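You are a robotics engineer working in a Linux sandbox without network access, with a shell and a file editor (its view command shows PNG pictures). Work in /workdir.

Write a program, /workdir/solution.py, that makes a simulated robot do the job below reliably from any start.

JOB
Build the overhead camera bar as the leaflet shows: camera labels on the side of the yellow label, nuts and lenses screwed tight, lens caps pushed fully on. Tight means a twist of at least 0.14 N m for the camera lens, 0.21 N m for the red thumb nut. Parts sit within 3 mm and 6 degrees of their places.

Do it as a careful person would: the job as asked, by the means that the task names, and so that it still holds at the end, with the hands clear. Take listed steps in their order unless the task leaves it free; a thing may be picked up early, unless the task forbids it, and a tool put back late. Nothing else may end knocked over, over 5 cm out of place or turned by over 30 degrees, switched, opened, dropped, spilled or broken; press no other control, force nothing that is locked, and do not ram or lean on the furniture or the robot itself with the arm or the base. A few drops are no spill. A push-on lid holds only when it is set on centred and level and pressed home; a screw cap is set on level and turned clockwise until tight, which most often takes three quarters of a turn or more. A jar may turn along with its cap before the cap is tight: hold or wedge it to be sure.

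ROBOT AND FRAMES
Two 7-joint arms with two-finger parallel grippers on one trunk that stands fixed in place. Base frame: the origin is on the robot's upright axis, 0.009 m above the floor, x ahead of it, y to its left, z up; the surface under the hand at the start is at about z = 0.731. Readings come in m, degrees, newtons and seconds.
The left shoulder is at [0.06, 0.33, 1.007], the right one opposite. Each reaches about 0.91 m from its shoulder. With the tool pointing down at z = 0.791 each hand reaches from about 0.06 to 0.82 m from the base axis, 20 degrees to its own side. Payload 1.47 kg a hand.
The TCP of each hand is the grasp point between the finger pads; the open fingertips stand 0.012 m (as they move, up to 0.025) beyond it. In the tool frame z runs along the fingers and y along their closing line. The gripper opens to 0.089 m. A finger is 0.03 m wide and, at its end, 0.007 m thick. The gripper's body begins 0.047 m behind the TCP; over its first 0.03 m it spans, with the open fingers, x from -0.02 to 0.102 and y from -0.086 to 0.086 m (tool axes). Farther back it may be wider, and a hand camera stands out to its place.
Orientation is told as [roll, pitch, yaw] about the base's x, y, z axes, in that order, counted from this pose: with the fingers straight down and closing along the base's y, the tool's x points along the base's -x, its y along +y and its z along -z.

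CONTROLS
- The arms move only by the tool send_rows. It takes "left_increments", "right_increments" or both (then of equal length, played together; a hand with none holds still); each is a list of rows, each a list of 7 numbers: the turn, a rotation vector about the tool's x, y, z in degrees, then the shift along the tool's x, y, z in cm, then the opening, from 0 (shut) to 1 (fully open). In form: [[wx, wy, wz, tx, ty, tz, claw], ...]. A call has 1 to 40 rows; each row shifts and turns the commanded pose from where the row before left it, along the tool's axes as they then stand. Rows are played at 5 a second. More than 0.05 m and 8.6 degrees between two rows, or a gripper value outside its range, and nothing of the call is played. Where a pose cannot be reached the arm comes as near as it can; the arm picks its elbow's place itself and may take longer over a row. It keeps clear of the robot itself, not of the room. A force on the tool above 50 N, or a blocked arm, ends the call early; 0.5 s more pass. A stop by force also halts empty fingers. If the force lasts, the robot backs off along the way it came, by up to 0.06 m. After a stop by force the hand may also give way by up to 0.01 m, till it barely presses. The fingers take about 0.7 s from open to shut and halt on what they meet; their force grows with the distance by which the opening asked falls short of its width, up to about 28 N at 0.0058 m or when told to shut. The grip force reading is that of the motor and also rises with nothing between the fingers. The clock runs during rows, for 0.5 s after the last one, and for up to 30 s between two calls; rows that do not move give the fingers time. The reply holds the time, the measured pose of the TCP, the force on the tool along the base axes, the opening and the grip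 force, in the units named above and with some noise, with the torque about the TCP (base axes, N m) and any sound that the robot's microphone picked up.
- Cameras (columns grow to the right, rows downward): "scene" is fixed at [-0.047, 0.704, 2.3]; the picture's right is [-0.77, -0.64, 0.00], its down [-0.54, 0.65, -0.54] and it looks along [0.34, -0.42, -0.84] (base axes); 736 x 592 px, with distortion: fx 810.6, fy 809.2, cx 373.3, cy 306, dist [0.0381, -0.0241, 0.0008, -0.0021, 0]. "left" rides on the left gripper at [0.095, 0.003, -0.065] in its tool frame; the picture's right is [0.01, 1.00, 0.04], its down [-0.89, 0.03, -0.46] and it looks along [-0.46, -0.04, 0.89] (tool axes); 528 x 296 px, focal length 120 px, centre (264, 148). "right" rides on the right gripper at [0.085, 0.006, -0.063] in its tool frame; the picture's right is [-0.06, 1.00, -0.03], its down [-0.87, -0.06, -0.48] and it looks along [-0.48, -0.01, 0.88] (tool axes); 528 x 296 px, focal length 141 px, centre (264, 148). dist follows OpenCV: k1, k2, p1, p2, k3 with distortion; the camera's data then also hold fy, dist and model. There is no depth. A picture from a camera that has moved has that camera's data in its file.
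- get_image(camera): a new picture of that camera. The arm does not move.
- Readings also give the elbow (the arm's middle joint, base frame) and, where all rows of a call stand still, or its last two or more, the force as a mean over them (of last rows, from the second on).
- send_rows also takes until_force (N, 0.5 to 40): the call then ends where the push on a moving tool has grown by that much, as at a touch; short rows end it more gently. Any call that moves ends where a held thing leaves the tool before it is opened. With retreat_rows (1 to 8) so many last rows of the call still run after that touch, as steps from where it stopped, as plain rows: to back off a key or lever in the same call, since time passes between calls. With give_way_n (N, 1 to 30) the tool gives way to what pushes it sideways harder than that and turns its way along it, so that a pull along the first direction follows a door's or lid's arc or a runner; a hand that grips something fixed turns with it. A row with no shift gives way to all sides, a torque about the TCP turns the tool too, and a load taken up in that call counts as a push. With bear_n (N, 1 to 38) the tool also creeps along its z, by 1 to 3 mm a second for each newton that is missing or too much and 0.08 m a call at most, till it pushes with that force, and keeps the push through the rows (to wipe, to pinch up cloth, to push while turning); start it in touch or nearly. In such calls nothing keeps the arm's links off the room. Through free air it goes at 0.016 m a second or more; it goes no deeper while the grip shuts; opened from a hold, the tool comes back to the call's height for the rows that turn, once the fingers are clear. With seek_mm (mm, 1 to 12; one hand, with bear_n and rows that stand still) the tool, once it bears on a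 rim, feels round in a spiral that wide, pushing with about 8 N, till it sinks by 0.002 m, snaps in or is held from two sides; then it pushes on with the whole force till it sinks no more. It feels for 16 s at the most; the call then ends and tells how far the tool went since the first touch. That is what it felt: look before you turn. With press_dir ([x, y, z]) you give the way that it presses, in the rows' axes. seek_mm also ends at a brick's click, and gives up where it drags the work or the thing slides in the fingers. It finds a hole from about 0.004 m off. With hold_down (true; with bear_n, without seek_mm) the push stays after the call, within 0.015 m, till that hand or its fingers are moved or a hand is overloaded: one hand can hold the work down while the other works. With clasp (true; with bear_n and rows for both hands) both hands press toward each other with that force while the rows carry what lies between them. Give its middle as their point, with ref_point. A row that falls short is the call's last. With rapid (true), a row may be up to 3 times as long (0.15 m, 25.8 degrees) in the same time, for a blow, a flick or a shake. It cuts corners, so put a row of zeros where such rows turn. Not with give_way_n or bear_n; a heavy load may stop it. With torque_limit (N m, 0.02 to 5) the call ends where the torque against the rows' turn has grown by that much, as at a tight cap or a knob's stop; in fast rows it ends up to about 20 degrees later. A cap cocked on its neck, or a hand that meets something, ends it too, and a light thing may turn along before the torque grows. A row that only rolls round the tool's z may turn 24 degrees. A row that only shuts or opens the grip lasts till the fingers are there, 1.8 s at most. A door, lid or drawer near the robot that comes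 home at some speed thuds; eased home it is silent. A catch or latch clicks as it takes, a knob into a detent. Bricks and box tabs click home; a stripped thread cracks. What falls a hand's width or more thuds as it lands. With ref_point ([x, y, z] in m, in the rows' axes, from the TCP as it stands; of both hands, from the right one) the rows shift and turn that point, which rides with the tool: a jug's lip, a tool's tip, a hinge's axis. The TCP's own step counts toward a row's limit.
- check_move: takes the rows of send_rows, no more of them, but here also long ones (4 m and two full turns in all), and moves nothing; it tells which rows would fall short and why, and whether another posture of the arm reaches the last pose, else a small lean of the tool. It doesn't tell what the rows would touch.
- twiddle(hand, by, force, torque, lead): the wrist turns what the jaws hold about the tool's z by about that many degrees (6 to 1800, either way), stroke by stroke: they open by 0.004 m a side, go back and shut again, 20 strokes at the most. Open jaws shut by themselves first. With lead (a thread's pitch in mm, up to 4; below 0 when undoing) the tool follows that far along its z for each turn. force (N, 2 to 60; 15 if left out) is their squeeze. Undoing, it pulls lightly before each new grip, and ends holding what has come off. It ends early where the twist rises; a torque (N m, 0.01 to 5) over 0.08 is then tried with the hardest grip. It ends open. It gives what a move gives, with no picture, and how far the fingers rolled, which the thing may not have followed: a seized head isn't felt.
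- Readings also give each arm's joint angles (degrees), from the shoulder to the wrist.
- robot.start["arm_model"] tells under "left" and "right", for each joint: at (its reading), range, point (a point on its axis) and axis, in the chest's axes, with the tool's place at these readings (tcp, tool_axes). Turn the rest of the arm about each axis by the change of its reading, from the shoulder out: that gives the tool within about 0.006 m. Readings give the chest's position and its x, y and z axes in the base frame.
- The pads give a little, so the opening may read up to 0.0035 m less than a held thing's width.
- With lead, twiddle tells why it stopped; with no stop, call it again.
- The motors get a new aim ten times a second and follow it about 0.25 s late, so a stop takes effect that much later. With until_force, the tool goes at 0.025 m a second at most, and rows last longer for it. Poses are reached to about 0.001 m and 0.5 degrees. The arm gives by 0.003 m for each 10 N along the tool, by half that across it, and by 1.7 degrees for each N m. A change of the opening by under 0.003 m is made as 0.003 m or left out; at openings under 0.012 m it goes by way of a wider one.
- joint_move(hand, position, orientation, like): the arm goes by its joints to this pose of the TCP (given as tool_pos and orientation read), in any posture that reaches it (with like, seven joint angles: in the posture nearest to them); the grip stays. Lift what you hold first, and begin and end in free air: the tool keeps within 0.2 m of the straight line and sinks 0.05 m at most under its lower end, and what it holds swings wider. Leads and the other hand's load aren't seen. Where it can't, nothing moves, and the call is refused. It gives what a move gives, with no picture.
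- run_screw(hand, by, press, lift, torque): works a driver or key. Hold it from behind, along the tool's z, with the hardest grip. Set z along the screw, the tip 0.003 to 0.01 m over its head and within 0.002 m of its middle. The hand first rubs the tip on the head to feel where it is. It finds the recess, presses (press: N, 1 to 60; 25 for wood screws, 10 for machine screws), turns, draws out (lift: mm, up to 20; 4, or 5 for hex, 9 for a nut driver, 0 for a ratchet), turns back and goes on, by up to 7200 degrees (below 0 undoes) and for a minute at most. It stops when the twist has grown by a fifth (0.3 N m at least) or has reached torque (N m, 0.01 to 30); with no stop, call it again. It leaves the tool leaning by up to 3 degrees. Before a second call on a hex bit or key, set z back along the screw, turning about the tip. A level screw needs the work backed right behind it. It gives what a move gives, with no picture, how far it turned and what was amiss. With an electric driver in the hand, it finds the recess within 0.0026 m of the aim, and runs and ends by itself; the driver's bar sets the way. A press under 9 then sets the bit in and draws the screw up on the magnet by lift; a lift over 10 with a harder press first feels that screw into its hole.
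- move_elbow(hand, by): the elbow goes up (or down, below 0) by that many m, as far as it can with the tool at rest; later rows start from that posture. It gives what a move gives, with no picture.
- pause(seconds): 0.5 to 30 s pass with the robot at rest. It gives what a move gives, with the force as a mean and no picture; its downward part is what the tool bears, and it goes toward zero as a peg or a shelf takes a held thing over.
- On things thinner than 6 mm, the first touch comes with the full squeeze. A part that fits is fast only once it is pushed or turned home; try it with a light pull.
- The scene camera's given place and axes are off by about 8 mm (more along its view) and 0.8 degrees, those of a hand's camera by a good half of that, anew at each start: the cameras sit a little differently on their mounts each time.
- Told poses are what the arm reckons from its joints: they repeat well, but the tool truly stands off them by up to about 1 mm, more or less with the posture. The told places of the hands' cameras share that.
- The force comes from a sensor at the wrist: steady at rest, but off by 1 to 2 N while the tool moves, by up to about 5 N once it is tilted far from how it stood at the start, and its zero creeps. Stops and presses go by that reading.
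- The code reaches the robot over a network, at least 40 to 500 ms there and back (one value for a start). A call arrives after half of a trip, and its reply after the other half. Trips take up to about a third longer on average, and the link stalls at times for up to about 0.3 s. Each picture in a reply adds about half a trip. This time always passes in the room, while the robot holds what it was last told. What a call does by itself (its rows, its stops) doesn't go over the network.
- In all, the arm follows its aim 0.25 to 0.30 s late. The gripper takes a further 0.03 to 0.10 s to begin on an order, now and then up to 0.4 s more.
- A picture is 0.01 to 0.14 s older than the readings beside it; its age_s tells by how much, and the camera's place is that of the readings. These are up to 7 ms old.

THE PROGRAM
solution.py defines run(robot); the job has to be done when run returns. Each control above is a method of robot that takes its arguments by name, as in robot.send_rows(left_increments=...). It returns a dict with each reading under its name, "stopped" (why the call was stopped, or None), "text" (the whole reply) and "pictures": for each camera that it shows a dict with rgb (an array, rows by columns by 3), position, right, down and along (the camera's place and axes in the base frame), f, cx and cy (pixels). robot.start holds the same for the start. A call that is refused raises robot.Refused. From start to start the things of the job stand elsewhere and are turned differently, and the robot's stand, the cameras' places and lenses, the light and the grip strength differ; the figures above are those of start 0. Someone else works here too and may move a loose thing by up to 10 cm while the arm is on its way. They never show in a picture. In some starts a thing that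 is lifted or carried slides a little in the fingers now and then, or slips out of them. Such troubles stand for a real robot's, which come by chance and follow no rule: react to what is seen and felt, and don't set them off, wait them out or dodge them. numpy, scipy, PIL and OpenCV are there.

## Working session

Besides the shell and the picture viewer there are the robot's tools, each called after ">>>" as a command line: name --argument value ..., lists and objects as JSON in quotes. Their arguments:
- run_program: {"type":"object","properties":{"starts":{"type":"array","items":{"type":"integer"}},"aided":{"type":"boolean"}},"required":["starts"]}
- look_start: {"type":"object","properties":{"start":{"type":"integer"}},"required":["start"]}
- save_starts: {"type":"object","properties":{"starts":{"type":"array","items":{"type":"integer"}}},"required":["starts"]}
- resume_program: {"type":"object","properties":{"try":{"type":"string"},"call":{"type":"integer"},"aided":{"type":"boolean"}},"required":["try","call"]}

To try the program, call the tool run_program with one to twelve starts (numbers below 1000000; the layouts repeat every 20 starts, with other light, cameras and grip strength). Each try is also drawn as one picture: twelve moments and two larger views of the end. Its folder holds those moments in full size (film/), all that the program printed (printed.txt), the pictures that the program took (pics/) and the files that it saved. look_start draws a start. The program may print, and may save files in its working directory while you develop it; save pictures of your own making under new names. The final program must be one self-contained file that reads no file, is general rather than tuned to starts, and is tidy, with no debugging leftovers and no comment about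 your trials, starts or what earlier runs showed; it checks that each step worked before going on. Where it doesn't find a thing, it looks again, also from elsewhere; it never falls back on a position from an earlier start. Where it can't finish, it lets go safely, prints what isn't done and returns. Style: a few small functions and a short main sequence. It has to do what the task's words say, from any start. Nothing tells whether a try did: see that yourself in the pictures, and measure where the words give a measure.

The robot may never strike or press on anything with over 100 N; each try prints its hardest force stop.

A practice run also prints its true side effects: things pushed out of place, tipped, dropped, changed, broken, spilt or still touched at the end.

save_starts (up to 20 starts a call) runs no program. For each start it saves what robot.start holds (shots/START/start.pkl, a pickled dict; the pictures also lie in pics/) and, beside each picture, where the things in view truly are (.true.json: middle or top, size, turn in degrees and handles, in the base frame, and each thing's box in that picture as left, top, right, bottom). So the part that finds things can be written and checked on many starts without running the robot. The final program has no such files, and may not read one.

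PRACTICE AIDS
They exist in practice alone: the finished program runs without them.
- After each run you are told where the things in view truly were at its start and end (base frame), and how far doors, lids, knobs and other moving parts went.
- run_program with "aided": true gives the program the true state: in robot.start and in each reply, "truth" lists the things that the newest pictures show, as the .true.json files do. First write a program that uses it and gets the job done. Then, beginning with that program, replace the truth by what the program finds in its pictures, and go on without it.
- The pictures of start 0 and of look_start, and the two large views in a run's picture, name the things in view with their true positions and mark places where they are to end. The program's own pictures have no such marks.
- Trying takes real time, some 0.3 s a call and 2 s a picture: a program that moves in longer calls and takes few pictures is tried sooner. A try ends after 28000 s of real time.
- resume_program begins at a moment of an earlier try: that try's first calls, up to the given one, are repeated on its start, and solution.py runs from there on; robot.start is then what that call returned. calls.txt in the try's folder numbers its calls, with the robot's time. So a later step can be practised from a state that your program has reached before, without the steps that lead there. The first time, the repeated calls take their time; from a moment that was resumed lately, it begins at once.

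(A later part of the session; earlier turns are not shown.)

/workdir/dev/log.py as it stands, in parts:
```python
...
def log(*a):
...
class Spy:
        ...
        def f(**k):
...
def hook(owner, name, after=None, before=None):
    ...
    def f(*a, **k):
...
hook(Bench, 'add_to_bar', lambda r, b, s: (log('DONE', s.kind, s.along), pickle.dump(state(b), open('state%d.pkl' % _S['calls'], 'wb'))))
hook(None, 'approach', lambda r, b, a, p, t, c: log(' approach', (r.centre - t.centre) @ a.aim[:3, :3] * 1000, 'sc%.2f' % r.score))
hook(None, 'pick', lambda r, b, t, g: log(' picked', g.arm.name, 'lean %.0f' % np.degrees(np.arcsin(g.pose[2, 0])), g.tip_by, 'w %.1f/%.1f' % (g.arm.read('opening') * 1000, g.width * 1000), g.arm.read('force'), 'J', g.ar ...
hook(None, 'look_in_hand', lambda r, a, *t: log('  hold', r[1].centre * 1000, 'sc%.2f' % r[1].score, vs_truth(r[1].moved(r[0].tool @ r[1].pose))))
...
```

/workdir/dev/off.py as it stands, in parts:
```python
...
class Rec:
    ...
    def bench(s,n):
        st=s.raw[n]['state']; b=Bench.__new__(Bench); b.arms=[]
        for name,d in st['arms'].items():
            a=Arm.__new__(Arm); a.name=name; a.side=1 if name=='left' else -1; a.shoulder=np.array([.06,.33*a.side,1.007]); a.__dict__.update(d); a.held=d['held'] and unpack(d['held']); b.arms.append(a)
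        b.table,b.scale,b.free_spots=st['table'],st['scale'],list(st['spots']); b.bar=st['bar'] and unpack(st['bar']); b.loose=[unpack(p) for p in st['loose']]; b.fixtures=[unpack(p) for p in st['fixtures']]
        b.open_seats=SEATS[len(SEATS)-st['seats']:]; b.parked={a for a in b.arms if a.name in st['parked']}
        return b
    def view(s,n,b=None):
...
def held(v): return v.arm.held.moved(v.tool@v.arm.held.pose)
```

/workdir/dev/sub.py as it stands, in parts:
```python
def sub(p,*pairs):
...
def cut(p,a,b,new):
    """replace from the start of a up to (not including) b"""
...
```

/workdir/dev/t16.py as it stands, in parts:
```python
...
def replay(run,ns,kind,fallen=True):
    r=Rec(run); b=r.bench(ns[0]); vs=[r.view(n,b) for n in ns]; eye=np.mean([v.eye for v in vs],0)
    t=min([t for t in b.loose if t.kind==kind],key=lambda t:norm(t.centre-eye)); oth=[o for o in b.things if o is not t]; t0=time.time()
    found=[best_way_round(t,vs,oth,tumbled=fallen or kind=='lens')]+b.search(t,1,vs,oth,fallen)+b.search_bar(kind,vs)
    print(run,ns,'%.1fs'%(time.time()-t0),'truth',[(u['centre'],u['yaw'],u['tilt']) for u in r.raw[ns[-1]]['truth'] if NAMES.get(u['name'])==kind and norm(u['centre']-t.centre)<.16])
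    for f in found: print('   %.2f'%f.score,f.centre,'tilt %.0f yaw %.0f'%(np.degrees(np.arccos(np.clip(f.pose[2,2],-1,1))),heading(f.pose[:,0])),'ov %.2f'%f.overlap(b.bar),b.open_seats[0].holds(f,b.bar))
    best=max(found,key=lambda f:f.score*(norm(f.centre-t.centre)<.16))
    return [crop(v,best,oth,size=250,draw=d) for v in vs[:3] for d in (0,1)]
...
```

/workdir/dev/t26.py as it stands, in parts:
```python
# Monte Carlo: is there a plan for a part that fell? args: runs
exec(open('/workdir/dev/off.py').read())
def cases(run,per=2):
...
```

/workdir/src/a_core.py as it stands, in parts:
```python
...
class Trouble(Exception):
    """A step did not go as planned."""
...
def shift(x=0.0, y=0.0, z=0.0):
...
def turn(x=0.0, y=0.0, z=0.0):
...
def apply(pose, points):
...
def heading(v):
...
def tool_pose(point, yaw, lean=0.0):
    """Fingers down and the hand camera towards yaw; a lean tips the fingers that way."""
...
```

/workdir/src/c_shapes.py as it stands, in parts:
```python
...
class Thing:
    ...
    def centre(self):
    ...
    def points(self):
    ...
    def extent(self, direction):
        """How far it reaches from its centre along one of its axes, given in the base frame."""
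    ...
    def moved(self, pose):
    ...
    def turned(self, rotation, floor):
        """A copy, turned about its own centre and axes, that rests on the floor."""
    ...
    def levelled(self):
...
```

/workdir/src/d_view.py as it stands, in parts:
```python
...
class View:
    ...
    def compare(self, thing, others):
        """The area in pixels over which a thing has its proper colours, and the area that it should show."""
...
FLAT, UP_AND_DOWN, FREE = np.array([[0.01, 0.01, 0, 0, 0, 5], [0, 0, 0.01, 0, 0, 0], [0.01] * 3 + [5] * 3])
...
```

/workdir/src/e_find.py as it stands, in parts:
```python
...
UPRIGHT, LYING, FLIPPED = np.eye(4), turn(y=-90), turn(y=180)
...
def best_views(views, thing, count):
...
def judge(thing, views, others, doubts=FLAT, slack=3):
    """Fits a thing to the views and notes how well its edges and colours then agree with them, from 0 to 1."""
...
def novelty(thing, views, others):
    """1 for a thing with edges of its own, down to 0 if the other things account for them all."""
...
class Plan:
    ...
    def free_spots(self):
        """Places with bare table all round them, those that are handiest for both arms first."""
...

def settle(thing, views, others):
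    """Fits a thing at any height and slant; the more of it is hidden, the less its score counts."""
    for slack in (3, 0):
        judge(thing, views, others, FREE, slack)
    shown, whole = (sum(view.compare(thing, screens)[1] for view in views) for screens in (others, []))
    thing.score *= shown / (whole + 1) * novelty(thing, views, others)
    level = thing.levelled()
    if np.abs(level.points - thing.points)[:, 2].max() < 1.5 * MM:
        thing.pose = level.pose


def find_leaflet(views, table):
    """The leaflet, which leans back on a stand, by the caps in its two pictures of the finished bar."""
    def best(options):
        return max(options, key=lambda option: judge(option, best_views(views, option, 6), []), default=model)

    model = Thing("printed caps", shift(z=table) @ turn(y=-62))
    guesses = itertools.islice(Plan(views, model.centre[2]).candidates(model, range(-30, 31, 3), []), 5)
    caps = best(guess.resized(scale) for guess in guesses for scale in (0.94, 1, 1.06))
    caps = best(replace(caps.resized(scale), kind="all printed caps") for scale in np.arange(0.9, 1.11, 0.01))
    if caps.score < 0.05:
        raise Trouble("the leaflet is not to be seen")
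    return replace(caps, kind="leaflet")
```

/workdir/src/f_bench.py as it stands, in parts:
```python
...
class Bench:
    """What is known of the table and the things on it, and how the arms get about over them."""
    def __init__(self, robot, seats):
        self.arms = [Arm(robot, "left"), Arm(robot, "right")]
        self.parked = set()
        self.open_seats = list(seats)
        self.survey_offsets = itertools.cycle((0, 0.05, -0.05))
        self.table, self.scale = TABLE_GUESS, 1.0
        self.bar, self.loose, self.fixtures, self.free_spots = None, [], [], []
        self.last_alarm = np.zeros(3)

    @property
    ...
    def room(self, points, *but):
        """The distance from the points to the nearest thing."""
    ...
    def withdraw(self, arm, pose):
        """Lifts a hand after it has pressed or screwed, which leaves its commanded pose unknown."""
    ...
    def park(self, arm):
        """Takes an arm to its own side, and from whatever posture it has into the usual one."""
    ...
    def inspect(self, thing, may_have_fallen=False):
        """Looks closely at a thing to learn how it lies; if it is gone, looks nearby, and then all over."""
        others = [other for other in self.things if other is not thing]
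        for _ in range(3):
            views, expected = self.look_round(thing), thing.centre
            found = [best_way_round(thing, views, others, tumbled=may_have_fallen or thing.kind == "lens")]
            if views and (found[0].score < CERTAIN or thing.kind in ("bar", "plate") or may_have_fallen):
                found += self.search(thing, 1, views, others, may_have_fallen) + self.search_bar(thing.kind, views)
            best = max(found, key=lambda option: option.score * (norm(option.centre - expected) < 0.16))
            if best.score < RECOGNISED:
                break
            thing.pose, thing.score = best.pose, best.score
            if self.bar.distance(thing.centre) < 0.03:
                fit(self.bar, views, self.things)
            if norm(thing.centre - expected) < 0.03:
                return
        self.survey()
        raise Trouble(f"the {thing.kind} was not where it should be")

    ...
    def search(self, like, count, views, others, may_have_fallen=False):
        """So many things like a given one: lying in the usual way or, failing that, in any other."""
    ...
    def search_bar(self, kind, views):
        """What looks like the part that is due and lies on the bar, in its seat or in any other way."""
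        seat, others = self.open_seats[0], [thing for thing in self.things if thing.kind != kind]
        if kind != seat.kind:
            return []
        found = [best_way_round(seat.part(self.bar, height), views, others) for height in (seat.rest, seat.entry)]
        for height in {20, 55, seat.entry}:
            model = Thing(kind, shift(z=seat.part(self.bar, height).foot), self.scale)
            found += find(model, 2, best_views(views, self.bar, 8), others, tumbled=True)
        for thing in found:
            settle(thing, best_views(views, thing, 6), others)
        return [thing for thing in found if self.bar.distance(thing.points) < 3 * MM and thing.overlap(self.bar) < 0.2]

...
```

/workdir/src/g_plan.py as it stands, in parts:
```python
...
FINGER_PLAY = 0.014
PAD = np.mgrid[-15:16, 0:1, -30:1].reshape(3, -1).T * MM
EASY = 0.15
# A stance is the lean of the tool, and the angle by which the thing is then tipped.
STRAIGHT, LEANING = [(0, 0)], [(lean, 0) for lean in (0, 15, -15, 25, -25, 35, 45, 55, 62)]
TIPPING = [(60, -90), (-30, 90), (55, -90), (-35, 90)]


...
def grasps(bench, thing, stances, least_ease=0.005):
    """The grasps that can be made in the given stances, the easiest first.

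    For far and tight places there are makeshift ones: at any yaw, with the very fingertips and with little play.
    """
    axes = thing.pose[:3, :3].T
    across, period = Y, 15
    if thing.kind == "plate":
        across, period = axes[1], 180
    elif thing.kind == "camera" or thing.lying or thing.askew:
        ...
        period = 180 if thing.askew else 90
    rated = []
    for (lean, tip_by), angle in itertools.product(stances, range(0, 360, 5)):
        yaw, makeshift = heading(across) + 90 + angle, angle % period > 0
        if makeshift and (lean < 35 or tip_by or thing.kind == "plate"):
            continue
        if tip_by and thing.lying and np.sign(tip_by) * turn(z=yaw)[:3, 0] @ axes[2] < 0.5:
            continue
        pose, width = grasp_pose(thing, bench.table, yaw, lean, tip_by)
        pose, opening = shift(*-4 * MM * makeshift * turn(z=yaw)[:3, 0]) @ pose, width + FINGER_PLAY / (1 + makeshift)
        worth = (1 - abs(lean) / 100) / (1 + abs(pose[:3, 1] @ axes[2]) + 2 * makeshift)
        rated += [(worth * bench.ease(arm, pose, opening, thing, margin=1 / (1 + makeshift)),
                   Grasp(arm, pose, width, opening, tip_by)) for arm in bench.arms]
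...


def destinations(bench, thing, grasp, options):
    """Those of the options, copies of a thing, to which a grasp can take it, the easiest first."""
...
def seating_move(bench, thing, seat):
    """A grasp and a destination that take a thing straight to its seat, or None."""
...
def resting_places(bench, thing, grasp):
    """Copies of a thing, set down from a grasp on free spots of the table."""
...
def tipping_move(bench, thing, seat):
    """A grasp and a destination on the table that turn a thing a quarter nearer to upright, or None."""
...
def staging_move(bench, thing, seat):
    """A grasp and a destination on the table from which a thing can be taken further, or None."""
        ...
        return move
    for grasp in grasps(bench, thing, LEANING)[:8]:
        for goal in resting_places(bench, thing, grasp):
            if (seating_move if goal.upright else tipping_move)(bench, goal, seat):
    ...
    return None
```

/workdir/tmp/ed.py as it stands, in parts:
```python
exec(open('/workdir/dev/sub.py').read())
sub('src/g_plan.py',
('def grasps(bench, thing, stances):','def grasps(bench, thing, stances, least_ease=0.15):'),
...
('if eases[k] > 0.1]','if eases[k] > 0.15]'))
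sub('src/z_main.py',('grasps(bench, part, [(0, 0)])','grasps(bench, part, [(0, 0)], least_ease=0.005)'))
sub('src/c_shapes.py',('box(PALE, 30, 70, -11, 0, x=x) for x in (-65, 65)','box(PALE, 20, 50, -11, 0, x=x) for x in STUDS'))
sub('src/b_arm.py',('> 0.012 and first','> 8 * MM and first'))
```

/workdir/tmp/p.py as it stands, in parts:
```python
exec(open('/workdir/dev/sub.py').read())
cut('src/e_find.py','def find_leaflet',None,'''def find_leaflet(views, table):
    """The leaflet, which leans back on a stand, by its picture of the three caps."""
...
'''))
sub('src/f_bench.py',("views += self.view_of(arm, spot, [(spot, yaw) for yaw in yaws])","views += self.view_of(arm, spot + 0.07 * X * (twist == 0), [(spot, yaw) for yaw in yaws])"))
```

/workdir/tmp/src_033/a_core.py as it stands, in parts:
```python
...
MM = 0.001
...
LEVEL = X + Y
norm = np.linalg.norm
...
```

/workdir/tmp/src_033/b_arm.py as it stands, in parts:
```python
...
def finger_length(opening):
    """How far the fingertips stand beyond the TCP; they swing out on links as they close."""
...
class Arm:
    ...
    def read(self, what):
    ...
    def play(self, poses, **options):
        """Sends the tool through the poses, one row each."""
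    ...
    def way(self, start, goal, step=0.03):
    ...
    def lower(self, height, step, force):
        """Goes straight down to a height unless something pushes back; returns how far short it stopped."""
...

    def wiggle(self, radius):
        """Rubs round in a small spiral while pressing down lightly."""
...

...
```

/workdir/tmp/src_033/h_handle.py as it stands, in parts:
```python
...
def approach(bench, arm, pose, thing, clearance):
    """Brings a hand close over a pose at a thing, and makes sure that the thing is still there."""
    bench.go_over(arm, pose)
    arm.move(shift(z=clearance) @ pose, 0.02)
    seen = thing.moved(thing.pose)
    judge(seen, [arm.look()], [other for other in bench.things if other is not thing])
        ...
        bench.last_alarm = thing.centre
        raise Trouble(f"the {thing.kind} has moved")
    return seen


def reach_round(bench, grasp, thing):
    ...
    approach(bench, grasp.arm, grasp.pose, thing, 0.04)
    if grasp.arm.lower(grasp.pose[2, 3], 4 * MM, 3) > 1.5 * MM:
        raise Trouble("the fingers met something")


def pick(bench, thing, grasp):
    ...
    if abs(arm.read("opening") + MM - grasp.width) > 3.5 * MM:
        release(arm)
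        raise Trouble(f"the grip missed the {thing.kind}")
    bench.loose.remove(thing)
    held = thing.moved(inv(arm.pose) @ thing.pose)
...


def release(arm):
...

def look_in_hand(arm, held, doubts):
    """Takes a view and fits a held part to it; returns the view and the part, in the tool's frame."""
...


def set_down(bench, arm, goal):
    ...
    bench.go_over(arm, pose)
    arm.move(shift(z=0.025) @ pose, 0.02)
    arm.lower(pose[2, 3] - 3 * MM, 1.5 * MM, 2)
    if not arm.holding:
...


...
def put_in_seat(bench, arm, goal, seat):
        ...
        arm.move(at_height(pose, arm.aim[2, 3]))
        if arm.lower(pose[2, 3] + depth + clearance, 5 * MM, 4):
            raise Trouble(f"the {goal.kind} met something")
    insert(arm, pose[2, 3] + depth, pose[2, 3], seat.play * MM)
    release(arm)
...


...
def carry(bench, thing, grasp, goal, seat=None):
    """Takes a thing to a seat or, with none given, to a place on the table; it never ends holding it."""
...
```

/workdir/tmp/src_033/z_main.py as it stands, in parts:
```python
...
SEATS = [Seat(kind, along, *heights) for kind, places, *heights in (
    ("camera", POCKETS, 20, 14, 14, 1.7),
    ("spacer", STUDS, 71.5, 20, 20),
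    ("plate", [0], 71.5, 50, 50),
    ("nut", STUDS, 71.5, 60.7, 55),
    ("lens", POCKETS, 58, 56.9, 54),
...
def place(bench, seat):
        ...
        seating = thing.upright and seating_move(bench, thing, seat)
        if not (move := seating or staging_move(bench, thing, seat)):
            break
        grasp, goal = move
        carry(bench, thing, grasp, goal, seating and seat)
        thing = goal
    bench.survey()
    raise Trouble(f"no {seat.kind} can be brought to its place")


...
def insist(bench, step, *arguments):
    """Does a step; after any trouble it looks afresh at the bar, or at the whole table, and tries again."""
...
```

```bash
cd /workdir && cat > tmp/a.py <<'E'
exec(open('/workdir/dev/sub.py').read())
sub('src/f_bench.py',('''        self.last_alarm = np.zeros(3)
''','''        self.last_alarm, self.failed_grasps = np.zeros(3), []
'''))
sub('src/g_plan.py',
('''# A stance is the lean of the tool, and the angle by which the thing is then tipped.
STRAIGHT, LEANING = [(0, 0)], [(lean, 0) for lean in (0, 15, -15, 25, -25, 35, 45, 55, 62)]
TIPPING = [(60, -90), (-30, 90), (55, -90), (-35, 90)]
''','''# A stance is the lean of the tool, the angle by which the thing is then tipped, and how far off centre it is held.
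STRAIGHT, OFF_CENTRE = [(0, 0, 0)], [(0, 0, 0.01), (0, 0, -0.01)]
LEANING = [(lean, 0, 0) for lean in (0, 15, -15, 25, -25, 35, 45, 55, 62)]
TIPPING = [(60, -90, 0), (-30, 90, 0), (55, -90, 0), (-35, 90, 0)]
'''),
('for (lean, tip_by), angle in','for (lean, tip_by, offset), angle in'),
('''        pose, opening = shift(*-4 * MM * makeshift * turn(z=yaw)[:3, 0]) @ pose, width + FINGER_PLAY / (1 + makeshift)
        worth = (1 - abs(lean) / 100) / (1 + abs(pose[:3, 1] @ axes[2]) + 2 * makeshift)
''','''        pose = shift(*(offset - 4 * MM * makeshift) * turn(z=yaw)[:3, 0]) @ pose
        opening = width + FINGER_PLAY / (1 + makeshift)
        failures = sum(norm((failed - pose) * [1, 1, 1, 25]) < 0.6 for failed in bench.failed_grasps)
        worth = (1 - abs(lean) / 100 - abs(offset) * 60) / (1 + abs(pose[:3, 1] @ axes[2]) + 2 * makeshift + failures)
'''),
('grasps(bench, thing, LEANING)[:8]:\n        for goal in resting_places(bench, thing, grasp):','grasps(bench, thing, LEANING + OFF_CENTRE)[:8]:\n        for goal in resting_places(bench, thing, grasp):'))
s=open('/workdir/src/g_plan.py').read().rstrip('\n')+'''


def dragging_move(bench, thing):
    """An arm, the pose of its shut fingers on top of a thing, and a step that draws it into the open, or None."""
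    def gain(step):
        rooms = [min(bench.room(thing.points + share * step, thing), 0.03) for share in (0.3, 0.6, 1)]
        return rooms[-1] + 5 * min(0, *rooms) - 0.1 * norm(step) - 0.1 * norm(thing.centre + step - bench.free_spots[0])

    step = max((length * turn(z=yaw)[:3, 0] for length in (0.015, 0.03, 0.05) for yaw in range(0, 360, 20)), key=gain)
    spot = thing.centre + np.clip(thing.extent(thing.pose[:3, 0]) - 0.018, 0, 0.04) * thing.pose[:3, 0]
    spot[2] = thing.points[norm((thing.points - spot) * LEVEL, axis=1) < 0.02, 2].max()
    best, move = 0.0, None
    for arm, (lean, *_), yaw in itertools.product(bench.arms, LEANING, range(0, 360, 15)):
        pad = apply(tool_pose(0 * Z, yaw, lean), PAD + finger_length(0) * Z)
        pose = tool_pose(spot - pad[pad[:, 2] < pad[:, 2].min() + MM / 2].mean(0), yaw, lean)
        ease = min(bench.ease(arm, end, 0, thing, margin=0.5) for end in (pose, shift(*step) @ pose))
        if ease * (1 - abs(lean) / 100) > best:
            best, move = ease * (1 - abs(lean) / 100), (arm, pose, step)
    return move


'''
open('/workdir/src/g_plan.py','w').write(s)
sub('src/b_arm.py',('''    def wiggle(self''','''    def descend(self, height):
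        """Goes straight down to a height through what should be free air."""
        if self.lower(height, 5 * MM, 4):
            raise Trouble("the hand met something")

    def wiggle(self'''))
sub('src/h_handle.py',
('    arm.move(shift(z=clearance) @ pose, 0.02)\n','    arm.descend(pose[2, 3] + clearance)\n'),
('    arm.move(shift(z=0.025) @ pose, 0.02)\n','    arm.descend(pose[2, 3] + 0.015)\n'),
('''        if arm.lower(pose[2, 3] + depth + clearance, 5 * MM, 4):
            raise Trouble(f"the {goal.kind} met something")
''','''        arm.descend(pose[2, 3] + depth + clearance)
'''),
('''        raise Trouble(f"the {thing.kind} has moved")
    return seen
''','''        raise Trouble(f"the {thing.kind} has moved")
'''),
('''> 1.5 * MM:
        raise Trouble("the fingers met''','''> 1.5 * MM:
        bench.failed_grasps.append(grasp.pose)
        raise Trouble("the fingers met'''),
('''        release(arm)
        raise Trouble(f"the grip missed''','''        release(arm)
        bench.failed_grasps.append(grasp.pose)
        raise Trouble(f"the grip missed'''),
('''def look_in_hand(''','''def drag(bench, thing, arm, pose, step):
    """Draws a thing over the table with the shut fingers pressed on it."""
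    arm.claw = 0.0
    approach(bench, arm, pose, thing, 0.015)
    arm.lower(max(pose[2, 3] - 0.015, pose[2, 3] + bench.table - thing.centre[2]), MM, 2)
    arm.play(way(arm.aim, shift(*step) @ arm.aim, 2 * MM), bear_n=4, press_dir=(-pose[2, :3]).tolist())
    bench.withdraw(arm, shift(*step) @ pose)
    thing.pose = shift(*step) @ thing.pose
    bench.inspect(thing, may_have_fallen=True)


def look_in_hand('''))
sub('src/z_main.py',
('''        if not (move := seating or staging_move(bench, thing, seat)):
            break
        grasp, goal = move
        carry(bench, thing, grasp, goal, seating and seat)
        thing = goal
''','''        if move := seating or staging_move(bench, thing, seat):
            carry(bench, thing, *move, seating and seat)
            _, thing = move
        elif move := dragging_move(bench, thing):
            drag(bench, thing, *move)
        else:
            break
'''))
s=open('/workdir/dev/log.py').read()
a=s.index("hook(None, 'approach'"); b=s.index("hook(None, 'pick'")
s=s[:a]+"hook(None, 'approach')\nhook(None, 'drag', None, lambda b, t, a, p, st: log('DRAG', t.kind, a.name, st * 1000, 'lean %.0f' % np.degrees(np.arcsin(p[2, 0]))))\n"+s[b:]
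open('/workdir/dev/log.py','w').write(s)
E
python3 tmp/a.py; time timeout 500 dev/par.sh dev/t26.py 027_start13{1,3,4,5,6,7,8,9} 027_start12{5,6} 028_start14{3,7}; python3 dev/t16.py 033_start187,172,174,spacer 033_start177,100,102,spacer 033_start176,150,152,plate | cut -c1-150
```

```text
Traceback (most recent call last):
  File "/workdir/dev/t26.py", line 40, in <module>
    if not plan(b,m,seat):
           ~~~~^^^^^^^^^^
  File "/workdir/dev/t26.py", line 32, in plan
    try: return (m.upright and seating_move(b,m,seat)) or staging_move(b,m,seat)
                                                          ~~~~~~~~~~~~^^^^^^^^^^
  File "/workdir/src/g_plan.py", line 127, in staging_move
    if not thing.levelled().upright and (move := tipping_move(bench, thing, seat)):
                                                 ~~~~~~~~~~~~^^^^^^^^^^^^^^^^^^^^
  File "/workdir/src/g_plan.py", line 118, in tipping_move
    for grasp in grasps(bench, thing, TIPPING, EASY):
                 ~~~~~~^^^^^^^^^^^^^^^^^^^^^^^^^^^^^
  File "/workdir/src/g_plan.py", line 78, in grasps
    failures = sum(norm((failed - pose) * [1, 1, 1, 25]) < 0.6 for failed in bench.failed_grasps)
                                                                             ^^^^^^^^^^^^^^^^^^^
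AttributeError: 'Bench' object has no attribute 'failed_grasps'
Traceback (most recent call last):
  File "/workdir/dev/t26.py", line 40, in <module>
    if not plan(b,m,seat):
           ~~~~^^^^^^^^^^
  File "/workdir/dev/t26.py", line 32, in plan
    try: return (m.upright and seating_move(b,m,seat)) or staging_move(b,m,seat)
                                                          ~~~~~~~~~~~~^^^^^^^^^^
  File "/workdir/src/g_plan.py", line 127, in staging_move
    if not thing.levelled().upright and (move := tipping_move(bench, thing, seat)):
                                                 ~~~~~~~~~~~~^^^^^^^^^^^^^^^^^^^^
  File "/workdir/src/g_plan.py", line 118, in tipping_move
    for grasp in grasps(bench, thing, TIPPING, EASY):
                 ~~~~~~^^^^^^^^^^^^^^^^^^^^^^^^^^^^^
  File "/workdir/src/g_plan.py", line 78, in grasps
    failures = sum(norm((failed - pose) * [1, 1, 1, 25]) < 0.6 for failed in bench.failed_grasps)
                                                                             ^^^^^^^^^^^^^^^^^^^
AttributeError: 'Bench' object has no attribute 'failed_grasps'
033_start187 [172, 173, 174] 6.5s truth [([0.442, -0.005, 0.742], 175.0, 90)]
   0.23 [0.4418 0.0006 0.7478] tilt 0 yaw 40 ov 0.00 False
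   0.51 [ 0.4425 -0.0054  0.742 ] tilt 90 yaw -95 ov 0.00 False
   0.09 [ 0.6168 -0.3448  0.7697] tilt 0 yaw -102 ov 0.12 False
033_start177 [100, 101, 102] 8.6s truth [([0.61, 0.071, 0.754], -94.0, 90)]
   0.03 [0.5124 0.0928 0.7609] tilt 0 yaw 47 ov 0.63 False
   0.39 [0.6098 0.0706 0.7544] tilt 90 yaw -0 ov 0.00 False
   0.06 [0.4985 0.0903 0.7922] tilt 0 yaw 134 ov 0.17 False
   0.16 [0.5034 0.0796 0.8379] tilt 11 yaw 131 ov 0.00 False
   0.14 [0.4113 0.1283 0.7839] tilt 13 yaw 29 ov 0.00 False
033_start176 [150, 151, 152] 13.7s truth [([0.541, 0.01, 0.746], -99.0, 19)]
   0.33 [0.5402 0.0101 0.7392] tilt 0 yaw 81 ov 0.00 False
   0.33 [0.5405 0.0096 0.7502] tilt 0 yaw 81 ov 0.00 False
   0.02 [0.6012 0.0012 0.782 ] tilt 9 yaw -103 ov 0.14 False
   0.03 [ 0.6061 -0.0001  0.8005] tilt 0 yaw -104 ov 0.00 False
   0.13 [ 0.524  -0.0981  0.7543] tilt 10 yaw 82 ov 0.00 False
real	0m0.468s
user	0m0.771s
sys	0m0.102s
```

View /workdir/tmp/m.png

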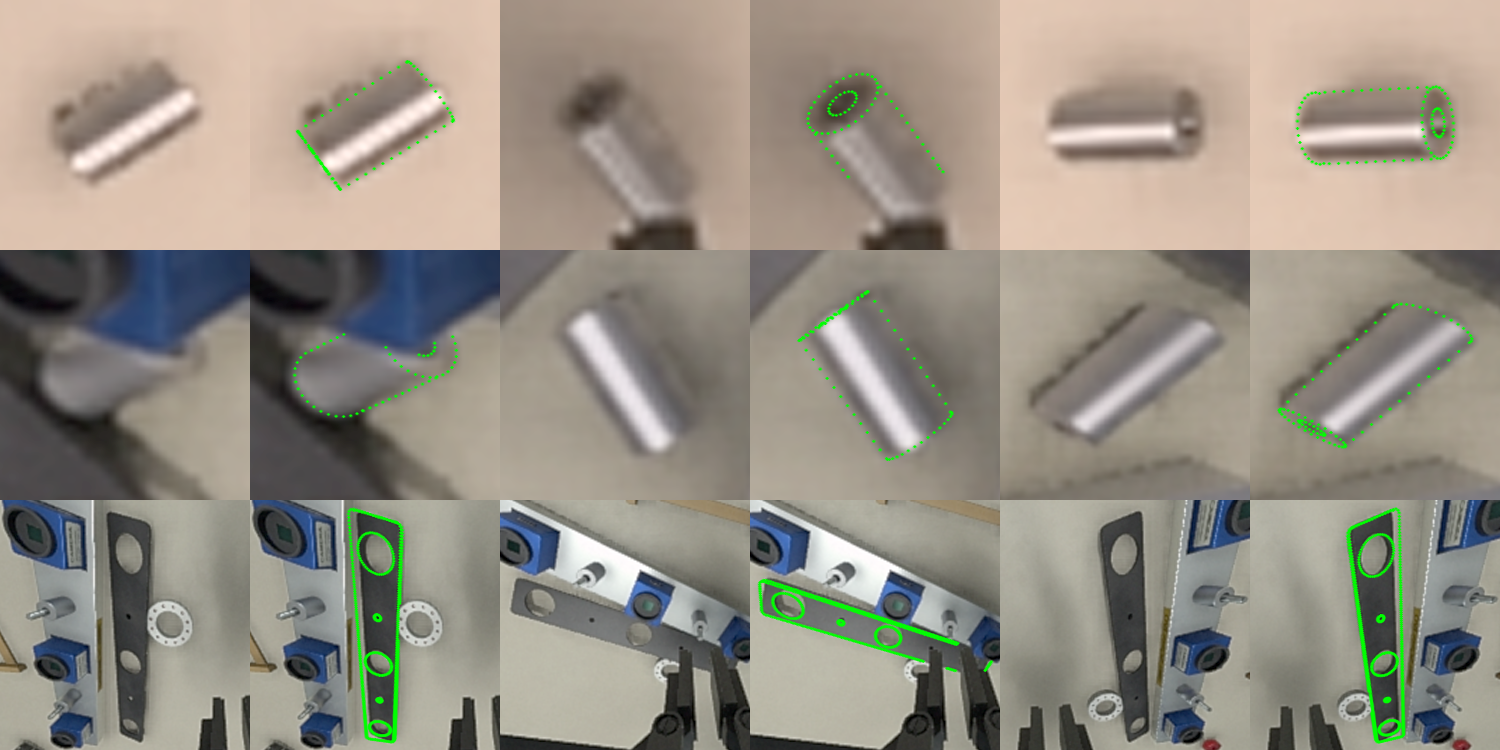

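```bash
cd /workdir && cat > tmp/a.py <<'E'
exec(open('/workdir/dev/sub.py').read())
sub('dev/off.py',("b=Bench.__new__(Bench); b.arms=[]","b=Bench.__new__(Bench); b.arms=[]; b.failed_grasps=[]"))
sub('src/g_plan.py',
('STRAIGHT, OFF_CENTRE = [(0, 0, 0)], [(0, 0, 0.01), (0, 0, -0.01)]','STRAIGHT, OFF_CENTRE = [(0, 0, 0)], [(0, 0, offset) for offset in (0.01, -0.01, 0.04, -0.04, 0.07, -0.07)]'),
('''        if makeshift and (lean < 35 or tip_by or thing.kind == "plate"):
            continue
''','''        if makeshift if thing.kind == "plate" else abs(offset) > 0.01 or (makeshift and (lean < 35 or tip_by)):
            continue
'''),
('''        worth = (1 - abs(lean) / 100 - abs(offset) * 60) / (1 + abs(pose[:3, 1] @ axes[2]) + 2 * makeshift + failures)
''','''        worth = (1 - abs(lean) / 100) / (1 + abs(pose[:3, 1] @ axes[2]) + 2 * makeshift + 100 * abs(offset) + failures)
'''))
sub('src/f_bench.py',
('''                found += self.search(thing, 1, views, others, may_have_fallen) + self.search_bar(thing.kind, views)
''','''                found += self.search(thing, 1, views, others, may_have_fallen)
                propped_up = settled(found[-1], views, others)
                found += [replace(propped_up, score=0.8 * propped_up.score)] * (thing is not self.bar)
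                found += self.search_bar(thing.kind, views)
'''),
('''        for thing in found:
            settle(thing, best_views(views, thing, 6), others)
''','''        found = [settled(thing, best_views(views, thing, 6), others) for thing in found]
'''))
cut('src/e_find.py','def settle(','def find_leaflet','''def settled(thing, views, others):
    """A copy of a thing, fitted at any height and slant; the more of it is hidden, the less its score counts."""
    thing = copy(thing)
    for slack in (3, 0):
        judge(thing, views, others, FREE, slack)
    shown, whole = (sum(view.compare(thing, screens)[1] for view in views) for screens in (others, []))
    thing.score *= shown / (whole + 1) * novelty(thing, views, others)
    level = thing.levelled()
    return level if np.abs(level.points - thing.points)[:, 2].max() < 1.5 * MM else thing


''')
sub('dev/t16.py',("+b.search(t,1,vs,oth,fallen)+b.search_bar(kind,vs)","+b.search(t,1,vs,oth,fallen); found+=[settled(found[-1],vs,oth)]+b.search_bar(kind,vs)"))
E
cat dev/sub.py; python3 tmp/a.py; grep -n -A3 "^def find_leaflet" src/e_find.py | head; python3 dev/t16.py 033_start176,150,152,plate 033_start175,539,539,nut 033_start172,243,245,plate| cut -c1-150; time timeout 500 dev/par.sh dev/t26.py 027_start13{1,3,4,5,6,7,8,9} 027_start12{5,6} 028_start14{3,7}
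```

```text
def sub(p,*pairs):
    p='/workdir/'+p; s=open(p).read()
    for a,b in pairs:
        assert a in s,(p,a); s=s.replace(a,b)
    open(p,'w').write(s)
def cut(p,a,b,new):
    """replace from the start of a up to (not including) b"""
    p='/workdir/'+p; s=open(p).read(); i=s.index(a); j=s.index(b,i) if b else len(s)
    open(p,'w').write(s[:i]+new+s[j:])
202:def find_leaflet(views, table):
203-    """The leaflet, which leans back on a stand, by the caps in its two pictures of the finished bar."""
204-    def best(options):
205-        return max(options, key=lambda option: judge(option, best_views(views, option, 6), []), default=model)
033_start176 [150, 151, 152] 17.4s truth [([0.541, 0.01, 0.746], -99.0, 19)]
   0.33 [0.5402 0.0101 0.7392] tilt 0 yaw 81 ov 0.00 False
   0.33 [0.5405 0.0096 0.7502] tilt 0 yaw 81 ov 0.00 False
   0.53 [0.5399 0.0104 0.7448] tilt 15 yaw 81 ov 0.00 False
   0.02 [0.6012 0.0012 0.782 ] tilt 9 yaw -103 ov 0.14 False
   0.03 [ 0.6061 -0.0001  0.8005] tilt 0 yaw -104 ov 0.00 False
   0.13 [ 0.524  -0.0981  0.7543] tilt 10 yaw 82 ov 0.00 False
033_start175 [539] 0.7s truth [([0.868, -0.389, 0.744], -28.0, 0)]
   0.34 [ 0.8687 -0.3869  0.7443] tilt 0 yaw -32 ov 0.00 False
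   0.33 [ 0.8687 -0.3869  0.7443] tilt 0 yaw 36 ov 0.00 False
   0.46 [ 0.8779 -0.3924  0.73  ] tilt 0 yaw 35 ov 0.00 False
   0.00 [ 0.5566 -0.0787  0.8053] tilt 0 yaw -97 ov 0.00 True
   0.00 [ 0.5566 -0.0787  0.8162] tilt 0 yaw -97 ov 0.00 False
033_start172 [243, 244, 245] 16.4s truth []
   0.70 [0.6248 0.123  0.7339] tilt 0 yaw 86 ov 0.00 False
   0.70 [0.6248 0.123  0.7339] tilt 0 yaw 86 ov 0.00 False
   0.68 [0.625  0.1229 0.733 ] tilt 0 yaw 86 ov 0.00 False
   0.00 [0.5435 0.1049 0.7791] tilt 0 yaw 84 ov 0.15 False
   0.00 [0.5434 0.1068 0.7899] tilt 12 yaw 84 ov 0.00 False
131 32 27s lens 181.0 up0 [714 120] bar 8 g0 DRAG
133 32 24s 
134 34 15s 
135 32 24s nut 124.1 up-1 [ 947 -334] leaflet stand 18 g0
136 32 18s nut 113.0 up0 [ 614 -119] bar 1 g0 DRAG
137 32 18s 
138 34 29s plat 112.1 up1 [605 -16] plate rest 12 g0 DRAG
139 33 36s 
125 34 23s came 68.1 up0 [868 178] leaflet stand 2 g0 DRAG | plat 102.1 up1 [590  16] bar 2 g0 DRAG | nut 124.1 up1 [ 861 -251] leaflet stand 2 g0 DRAG
126 34 14s cap 240.0 up-1 [ 963 -325] leaflet stand 24 g0
143 34 24s 
147 33 22s spac 153.1 up1 [ 818 -286] leaflet stand 1 g0 DRAG
real	2m28.980s
user	4m32.748s
sys	0m0.174s
```

```bash
cd /workdir && cat > tmp/a.py <<'E'
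exec(open('/workdir/dev/sub.py').read())
sub('src/f_bench.py',
('''                propped_up = settled(found[-1], views, others)
                found += [replace(propped_up, score=0.8 * propped_up.score)] * (thing is not self.bar)
''','''                if thing is not self.bar and len(views) > 1:
                    propped = settled(found[-1], views, others)
                    found.append(replace(propped, score=0.8 * propped.score * (propped.foot > self.table + MM)))
'''))
E
python3 tmp/a.py; cat > dev/e24.py <<'E'
# ---------------- dev: recovery moves
def righten(bench, thing, seat):
    for _ in range(6):
        try:
            bench.inspect(thing)
            if thing.upright and seating_move(bench, thing, seat): log('OK righted'); return thing
            if move := staging_move(bench, thing, seat): carry(bench, thing, *move); thing = move[1]
            elif move := dragging_move(bench, thing): drag(bench, thing, *move)
            else: break
        except Trouble as e: thing = min([t for t in bench.loose if t.kind == seat.kind], key=lambda t: norm(t.centre - thing.centre))
    log('NOT righted'); return thing
def beside_bar(bench, thing):
    bench.inspect(thing)
    for grasp in grasps(bench, thing, LEANING, .05)[:10]:
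        for along, side in itertools.product((0,) if thing.kind == 'plate' else (0, .06, -.06, .12, -.12), (1, -1)):
            base = Thing(thing.kind, bench.bar.pose, bench.scale).turned(LYING if thing.lying else UPRIGHT, bench.table)
            spot = bench.bar.pose @ shift(along, side * (.028 * bench.scale + .004 + base.extent(bench.bar.pose[:3, 1]) * (1.4 if thing.lying else 1)))
            low = shift(*-thing.centre * LEVEL) @ shift(z=bench.table - thing.foot) @ thing.pose
            d = heading(bench.bar.pose[:, 0]) - heading(thing.pose[:, 0])
            opts = [thing.moved(shift(*spot[:2, 3]) @ turn(z=y) @ low) for y in ((d, d + 180) if thing.kind == 'plate' else range(0, 360, 10))]
            for goal in destinations(bench, thing, grasp, opts):
                if bench.room(goal.points, thing) > .002: carry(bench, thing, grasp, goal); return goal
    return thing
def _run(robot):
    bench = Bench(robot, SEATS)
    insist(bench, Bench.survey); insist(bench, Bench.inspect, bench.bar)
    def get(kind): return min([t for t in bench.loose if t.kind == kind], key=lambda t: norm(t.centre - bench.free_spots[0])), [s for s in SEATS if s.kind == kind][0]
    def flip():
        t, seat = get('nut'); bench.inspect(t)
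        for _ in range(2):
            t.pose = t.turned(FLIPPED, bench.table).pose
            if not (move := tipping_move(bench, t, seat)): log('no flip'); t.pose = t.turned(FLIPPED, bench.table).pose; break
            carry(bench, t, *move); t = move[1]; t.pose = t.turned(FLIPPED, bench.table).pose; bench.inspect(t, True)
        log('SCENE flipped'); righten(bench, t, seat)
    def dragged(kind):
        t, seat = get(kind); bench.inspect(t)
        if kind == 'plate':
            g = grasps(bench, t, OFF_CENTRE[4:]) or grasps(bench, t, LEANING); goal = next(x for x in resting_places(bench, t, g[0]) if x.foot < bench.table + .003); carry(bench, t, g[0], goal); t = goal
        else: t = beside_bar(bench, t)
        bench.inspect(t); log('SCENE drag', kind); drag(bench, t, *dragging_move(bench, t))
    def off(kind):
        t, seat = get(kind); bench.inspect(t); log('SCENE off', kind); g = grasps(bench, t, OFF_CENTRE)[0]; goal = next(resting_places(bench, t, g)); carry(bench, t, g, goal); bench.inspect(goal)
    for f, *a in ((flip,), (dragged, 'plate'), (dragged, 'nut'), (dragged, 'lens'), (off, 'spacer'), (dragged, 'spacer'), (off, 'nut')):
        try: f(*a)
        except Exception as e: log('ERR', traceback.format_exc()[-200:])
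    for a in bench.arms: bench.park(a)
E
./build.sh src/z_main.py dev/log.py dev/e24.py
```

```text
1628 solution.py
```

>>> run_program --starts '[174,175,185,176]' --aided true

```text
start 174: the program ran to its end; ended at 558 s after 287 calls; force stops 0; side effects: none; picture: runs/034_start174/film.png
truly, at the start (base frame, m): camera bar middle [0.524, -0.114, 0.775], turned -118.0 degrees; clamp plate middle [0.684, -0.079, 0.755], turned 66.0 degrees; blue camera middle [0.536, 0.121, 0.762], turned -173.0 degrees; ring light middle [0.752, -0.216, 0.747], turned -178.0 degrees; orange lens cap middle [0.619, -0.31, 0.746], turned 51.0 degrees; blue camera middle [0.641, 0.331, 0.762], turned 132.0 degrees; ring light middle [0.385, -0.481, 0.747], turned 130.0 degrees; orange lens cap middle [0.528, -0.511, 0.746], turned -83.0 degrees; blue camera middle [0.485, 0.183, 0.762], turned -103.0 degrees; ring light middle [0.745, -0.448, 0.747], turned -121.0 degrees; orange lens cap middle [0.765, -0.141, 0.746], turned 69.0 degrees; bar spacer middle [0.521, 0.402, 0.755], turned 178.0 degrees; bar spacer middle [0.667, 0.172, 0.755], turned 71.0 degrees; camera lens middle [0.79, 0.078, 0.756], turned -15.0 degrees; camera lens middle [0.486, 0.259, 0.756], turned -118.0 degrees; camera lens middle [0.787, -0.021, 0.756], turned 75.0 degrees
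truly, at the end (base frame, m): camera bar middle [0.524, -0.114, 0.775], turned -118.0 degrees; clamp plate middle [0.684, -0.079, 0.755], turned 66.0 degrees; blue camera middle [0.536, 0.121, 0.762], turned -173.0 degrees; ring light middle [0.752, -0.216, 0.747], turned -178.0 degrees; orange lens cap middle [0.619, -0.31, 0.746], turned 51.0 degrees; blue camera middle [0.641, 0.331, 0.762], turned 132.0 degrees; ring light middle [0.385, -0.481, 0.747], turned 130.0 degrees; orange lens cap middle [0.528, -0.511, 0.746], turned -83.0 degrees; blue camera middle [0.485, 0.183, 0.762], turned -103.0 degrees; ring light middle [0.745, -0.448, 0.747], turned -121.0 degrees; orange lens cap middle [0.765, -0.141, 0.746], turned 69.0 degrees; bar spacer middle [0.521, 0.402, 0.755], turned 178.0 degrees; bar spacer middle [0.388, 0.017, 0.755], turned 51.0 degrees; camera lens middle [0.79, 0.078, 0.756], turned -15.0 degrees; camera lens middle [0.576, -0.161, 0.756], turned -117.0 degrees; camera lens middle [0.787, -0.021, 0.756], turned 75.0 degrees
end clock 557.8 real 468 cpu 100

start 175: the program ran to its end; ended at 744 s after 292 calls; force stops 0; side effects: none; picture: runs/034_start175/film.png
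truly, at the start (base frame, m): camera bar middle [0.564, -0.018, 0.772], turned -97.0 degrees; clamp plate middle [0.701, -0.048, 0.751], turned 83.0 degrees; blue camera middle [0.385, 0.259, 0.758], turned 111.0 degrees; ring light middle [0.742, -0.502, 0.743], turned -90.0 degrees; orange lens cap middle [0.501, 0.003, 0.742], turned 141.0 degrees; blue camera middle [0.717, 0.262, 0.758], turned -19.0 degrees; ring light middle [0.425, -0.273, 0.743], turned 179.0 degrees; orange lens cap middle [0.629, -0.086, 0.742], turned -51.0 degrees; blue camera middle [0.784, 0.22, 0.758], turned 138.0 degrees; ring light middle [0.625, -0.265, 0.743], turned -121.0 degrees; orange lens cap middle [0.688, -0.267, 0.742], turned 137.0 degrees; bar spacer middle [0.636, 0.08, 0.751], turned 96.0 degrees; bar spacer middle [0.523, 0.437, 0.751], turned -1.0 degrees; camera lens middle [0.754, 0.444, 0.752], turned 87.0 degrees; camera lens middle [0.59, 0.271, 0.752], turned -138.0 degrees; camera lens middle [0.609, 0.344, 0.752], turned 108.0 degrees
truly, at the end (base frame, m): camera bar middle [0.564, -0.018, 0.772], turned -97.0 degrees; clamp plate middle [0.701, -0.048, 0.751], turned 83.0 degrees; blue camera middle [0.385, 0.259, 0.758], turned 111.0 degrees; ring light middle [0.742, -0.502, 0.743], turned -90.0 degrees; orange lens cap middle [0.501, 0.003, 0.742], turned 141.0 degrees; blue camera middle [0.717, 0.262, 0.758], turned -19.0 degrees; ring light middle [0.425, -0.273, 0.743], turned 179.0 degrees; orange lens cap middle [0.629, -0.086, 0.742], turned -51.0 degrees; blue camera middle [0.784, 0.22, 0.758], turned 138.0 degrees; ring light middle [0.625, -0.265, 0.743], turned -121.0 degrees; orange lens cap middle [0.688, -0.267, 0.742], turned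 137.0 degrees; bar spacer middle [0.399, 0.006, 0.751], turned 75.0 degrees; bar spacer middle [0.523, 0.437, 0.751], turned -1.0 degrees; camera lens middle [0.754, 0.444, 0.752], turned 87.0 degrees; camera lens middle [0.632, -0.027, 0.752], turned -98.0 degrees; camera lens middle [0.609, 0.344, 0.752], turned 108.0 degrees
end clock 743.3 real 570 cpu 104

start 185: the program ran to its end; ended at 614 s after 270 calls; force stops 0; side effects: none; picture: runs/034_start185/film.png
truly, at the start (base frame, m): camera bar middle [0.487, 0.059, 0.769], turned 127.0 degrees; clamp plate middle [0.669, 0.054, 0.75], turned 83.0 degrees; blue camera middle [0.89, 0.223, 0.756], turned -154.0 degrees; ring light middle [0.76, -0.163, 0.742], turned -1.0 degrees; orange lens cap middle [0.668, -0.503, 0.741], turned -171.0 degrees; blue camera middle [0.704, 0.294, 0.756], turned 60.0 degrees; ring light middle [0.712, -0.353, 0.742], turned -65.0 degrees; orange lens cap middle [0.648, -0.175, 0.741], turned -165.0 degrees; blue camera middle [0.445, 0.271, 0.756], turned -27.0 degrees; ring light middle [0.587, -0.423, 0.742], turned -68.0 degrees; orange lens cap middle [0.508, -0.163, 0.741], turned 68.0 degrees; bar spacer middle [0.619, 0.326, 0.749], turned 170.0 degrees; bar spacer middle [0.61, 0.376, 0.749], turned 119.0 degrees; camera lens middle [0.64, 0.481, 0.75], turned -17.0 degrees; camera lens middle [0.754, 0.042, 0.75], turned 150.0 degrees; camera lens middle [0.722, 0.391, 0.75], turned -67.0 degrees
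truly, at the end (base frame, m): camera bar middle [0.487, 0.059, 0.769], turned 127.0 degrees; clamp plate middle [0.669, 0.054, 0.75], turned 83.0 degrees; blue camera middle [0.89, 0.223, 0.756], turned -154.0 degrees; ring light middle [0.76, -0.163, 0.742], turned -1.0 degrees; orange lens cap middle [0.668, -0.503, 0.741], turned -171.0 degrees; blue camera middle [0.704, 0.294, 0.756], turned 60.0 degrees; ring light middle [0.712, -0.353, 0.742], turned -65.0 degrees; orange lens cap middle [0.648, -0.175, 0.741], turned -165.0 degrees; blue camera middle [0.445, 0.271, 0.756], turned -27.0 degrees; ring light middle [0.587, -0.423, 0.742], turned -68.0 degrees; orange lens cap middle [0.508, -0.163, 0.741], turned 68.0 degrees; bar spacer middle [0.395, -0.044, 0.749], turned 130.0 degrees; bar spacer middle [0.61, 0.376, 0.749], turned 119.0 degrees; camera lens middle [0.64, 0.481, 0.75], turned -17.0 degrees; camera lens middle [0.419, 0.02, 0.75], turned 131.0 degrees; camera lens middle [0.722, 0.391, 0.75], turned -67.0 degrees
end clock 613.7 real 494 cpu 100

start 176: the program ran to its end; ended at 599 s after 280 calls; force stops 0; side effects: none; picture: runs/034_start176/film.png
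truly, at the start (base frame, m): camera bar middle [0.602, 0.002, 0.771], turned -104.0 degrees; clamp plate middle [0.693, -0.035, 0.752], turned -91.0 degrees; blue camera middle [0.76, 0.021, 0.758], turned -7.0 degrees; ring light middle [0.57, -0.287, 0.744], turned -26.0 degrees; orange lens cap middle [0.573, -0.373, 0.743], turned -59.0 degrees; blue camera middle [0.413, 0.178, 0.758], turned -170.0 degrees; ring light middle [0.495, -0.041, 0.744], turned 136.0 degrees; orange lens cap middle [0.72, -0.465, 0.743], turned -96.0 degrees; blue camera middle [0.575, 0.254, 0.758], turned -106.0 degrees; ring light middle [0.45, -0.268, 0.744], turned 36.0 degrees; orange lens cap middle [0.748, -0.411, 0.743], turned 3.0 degrees; bar spacer middle [0.486, 0.031, 0.751], turned 89.0 degrees; bar spacer middle [0.515, 0.384, 0.751], turned -150.0 degrees; camera lens middle [0.857, 0.287, 0.752], turned 177.0 degrees; camera lens middle [0.743, 0.203, 0.752], turned 127.0 degrees; camera lens middle [0.699, 0.29, 0.752], turned 160.0 degrees
truly, at the end (base frame, m): camera bar middle [0.602, 0.002, 0.771], turned -104.0 degrees; clamp plate middle [0.693, -0.035, 0.752], turned -91.0 degrees; blue camera middle [0.76, 0.021, 0.758], turned -7.0 degrees; ring light middle [0.57, -0.287, 0.744], turned -26.0 degrees; orange lens cap middle [0.573, -0.373, 0.743], turned -59.0 degrees; blue camera middle [0.413, 0.178, 0.758], turned -170.0 degrees; ring light middle [0.495, -0.041, 0.744], turned 136.0 degrees; orange lens cap middle [0.72, -0.465, 0.743], turned -96.0 degrees; blue camera middle [0.575, 0.254, 0.758], turned -106.0 degrees; ring light middle [0.45, -0.268, 0.744], turned 36.0 degrees; orange lens cap middle [0.748, -0.411, 0.743], turned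 3.0 degrees; bar spacer middle [0.402, 0.02, 0.751], turned 127.0 degrees; bar spacer middle [0.515, 0.384, 0.751], turned -150.0 degrees; camera lens middle [0.857, 0.287, 0.752], turned 177.0 degrees; camera lens middle [0.537, 0.025, 0.752], turned 77.0 degrees; camera lens middle [0.699, 0.29, 0.752], turned 160.0 degrees
end clock 599.0 real 500 cpu 104
```

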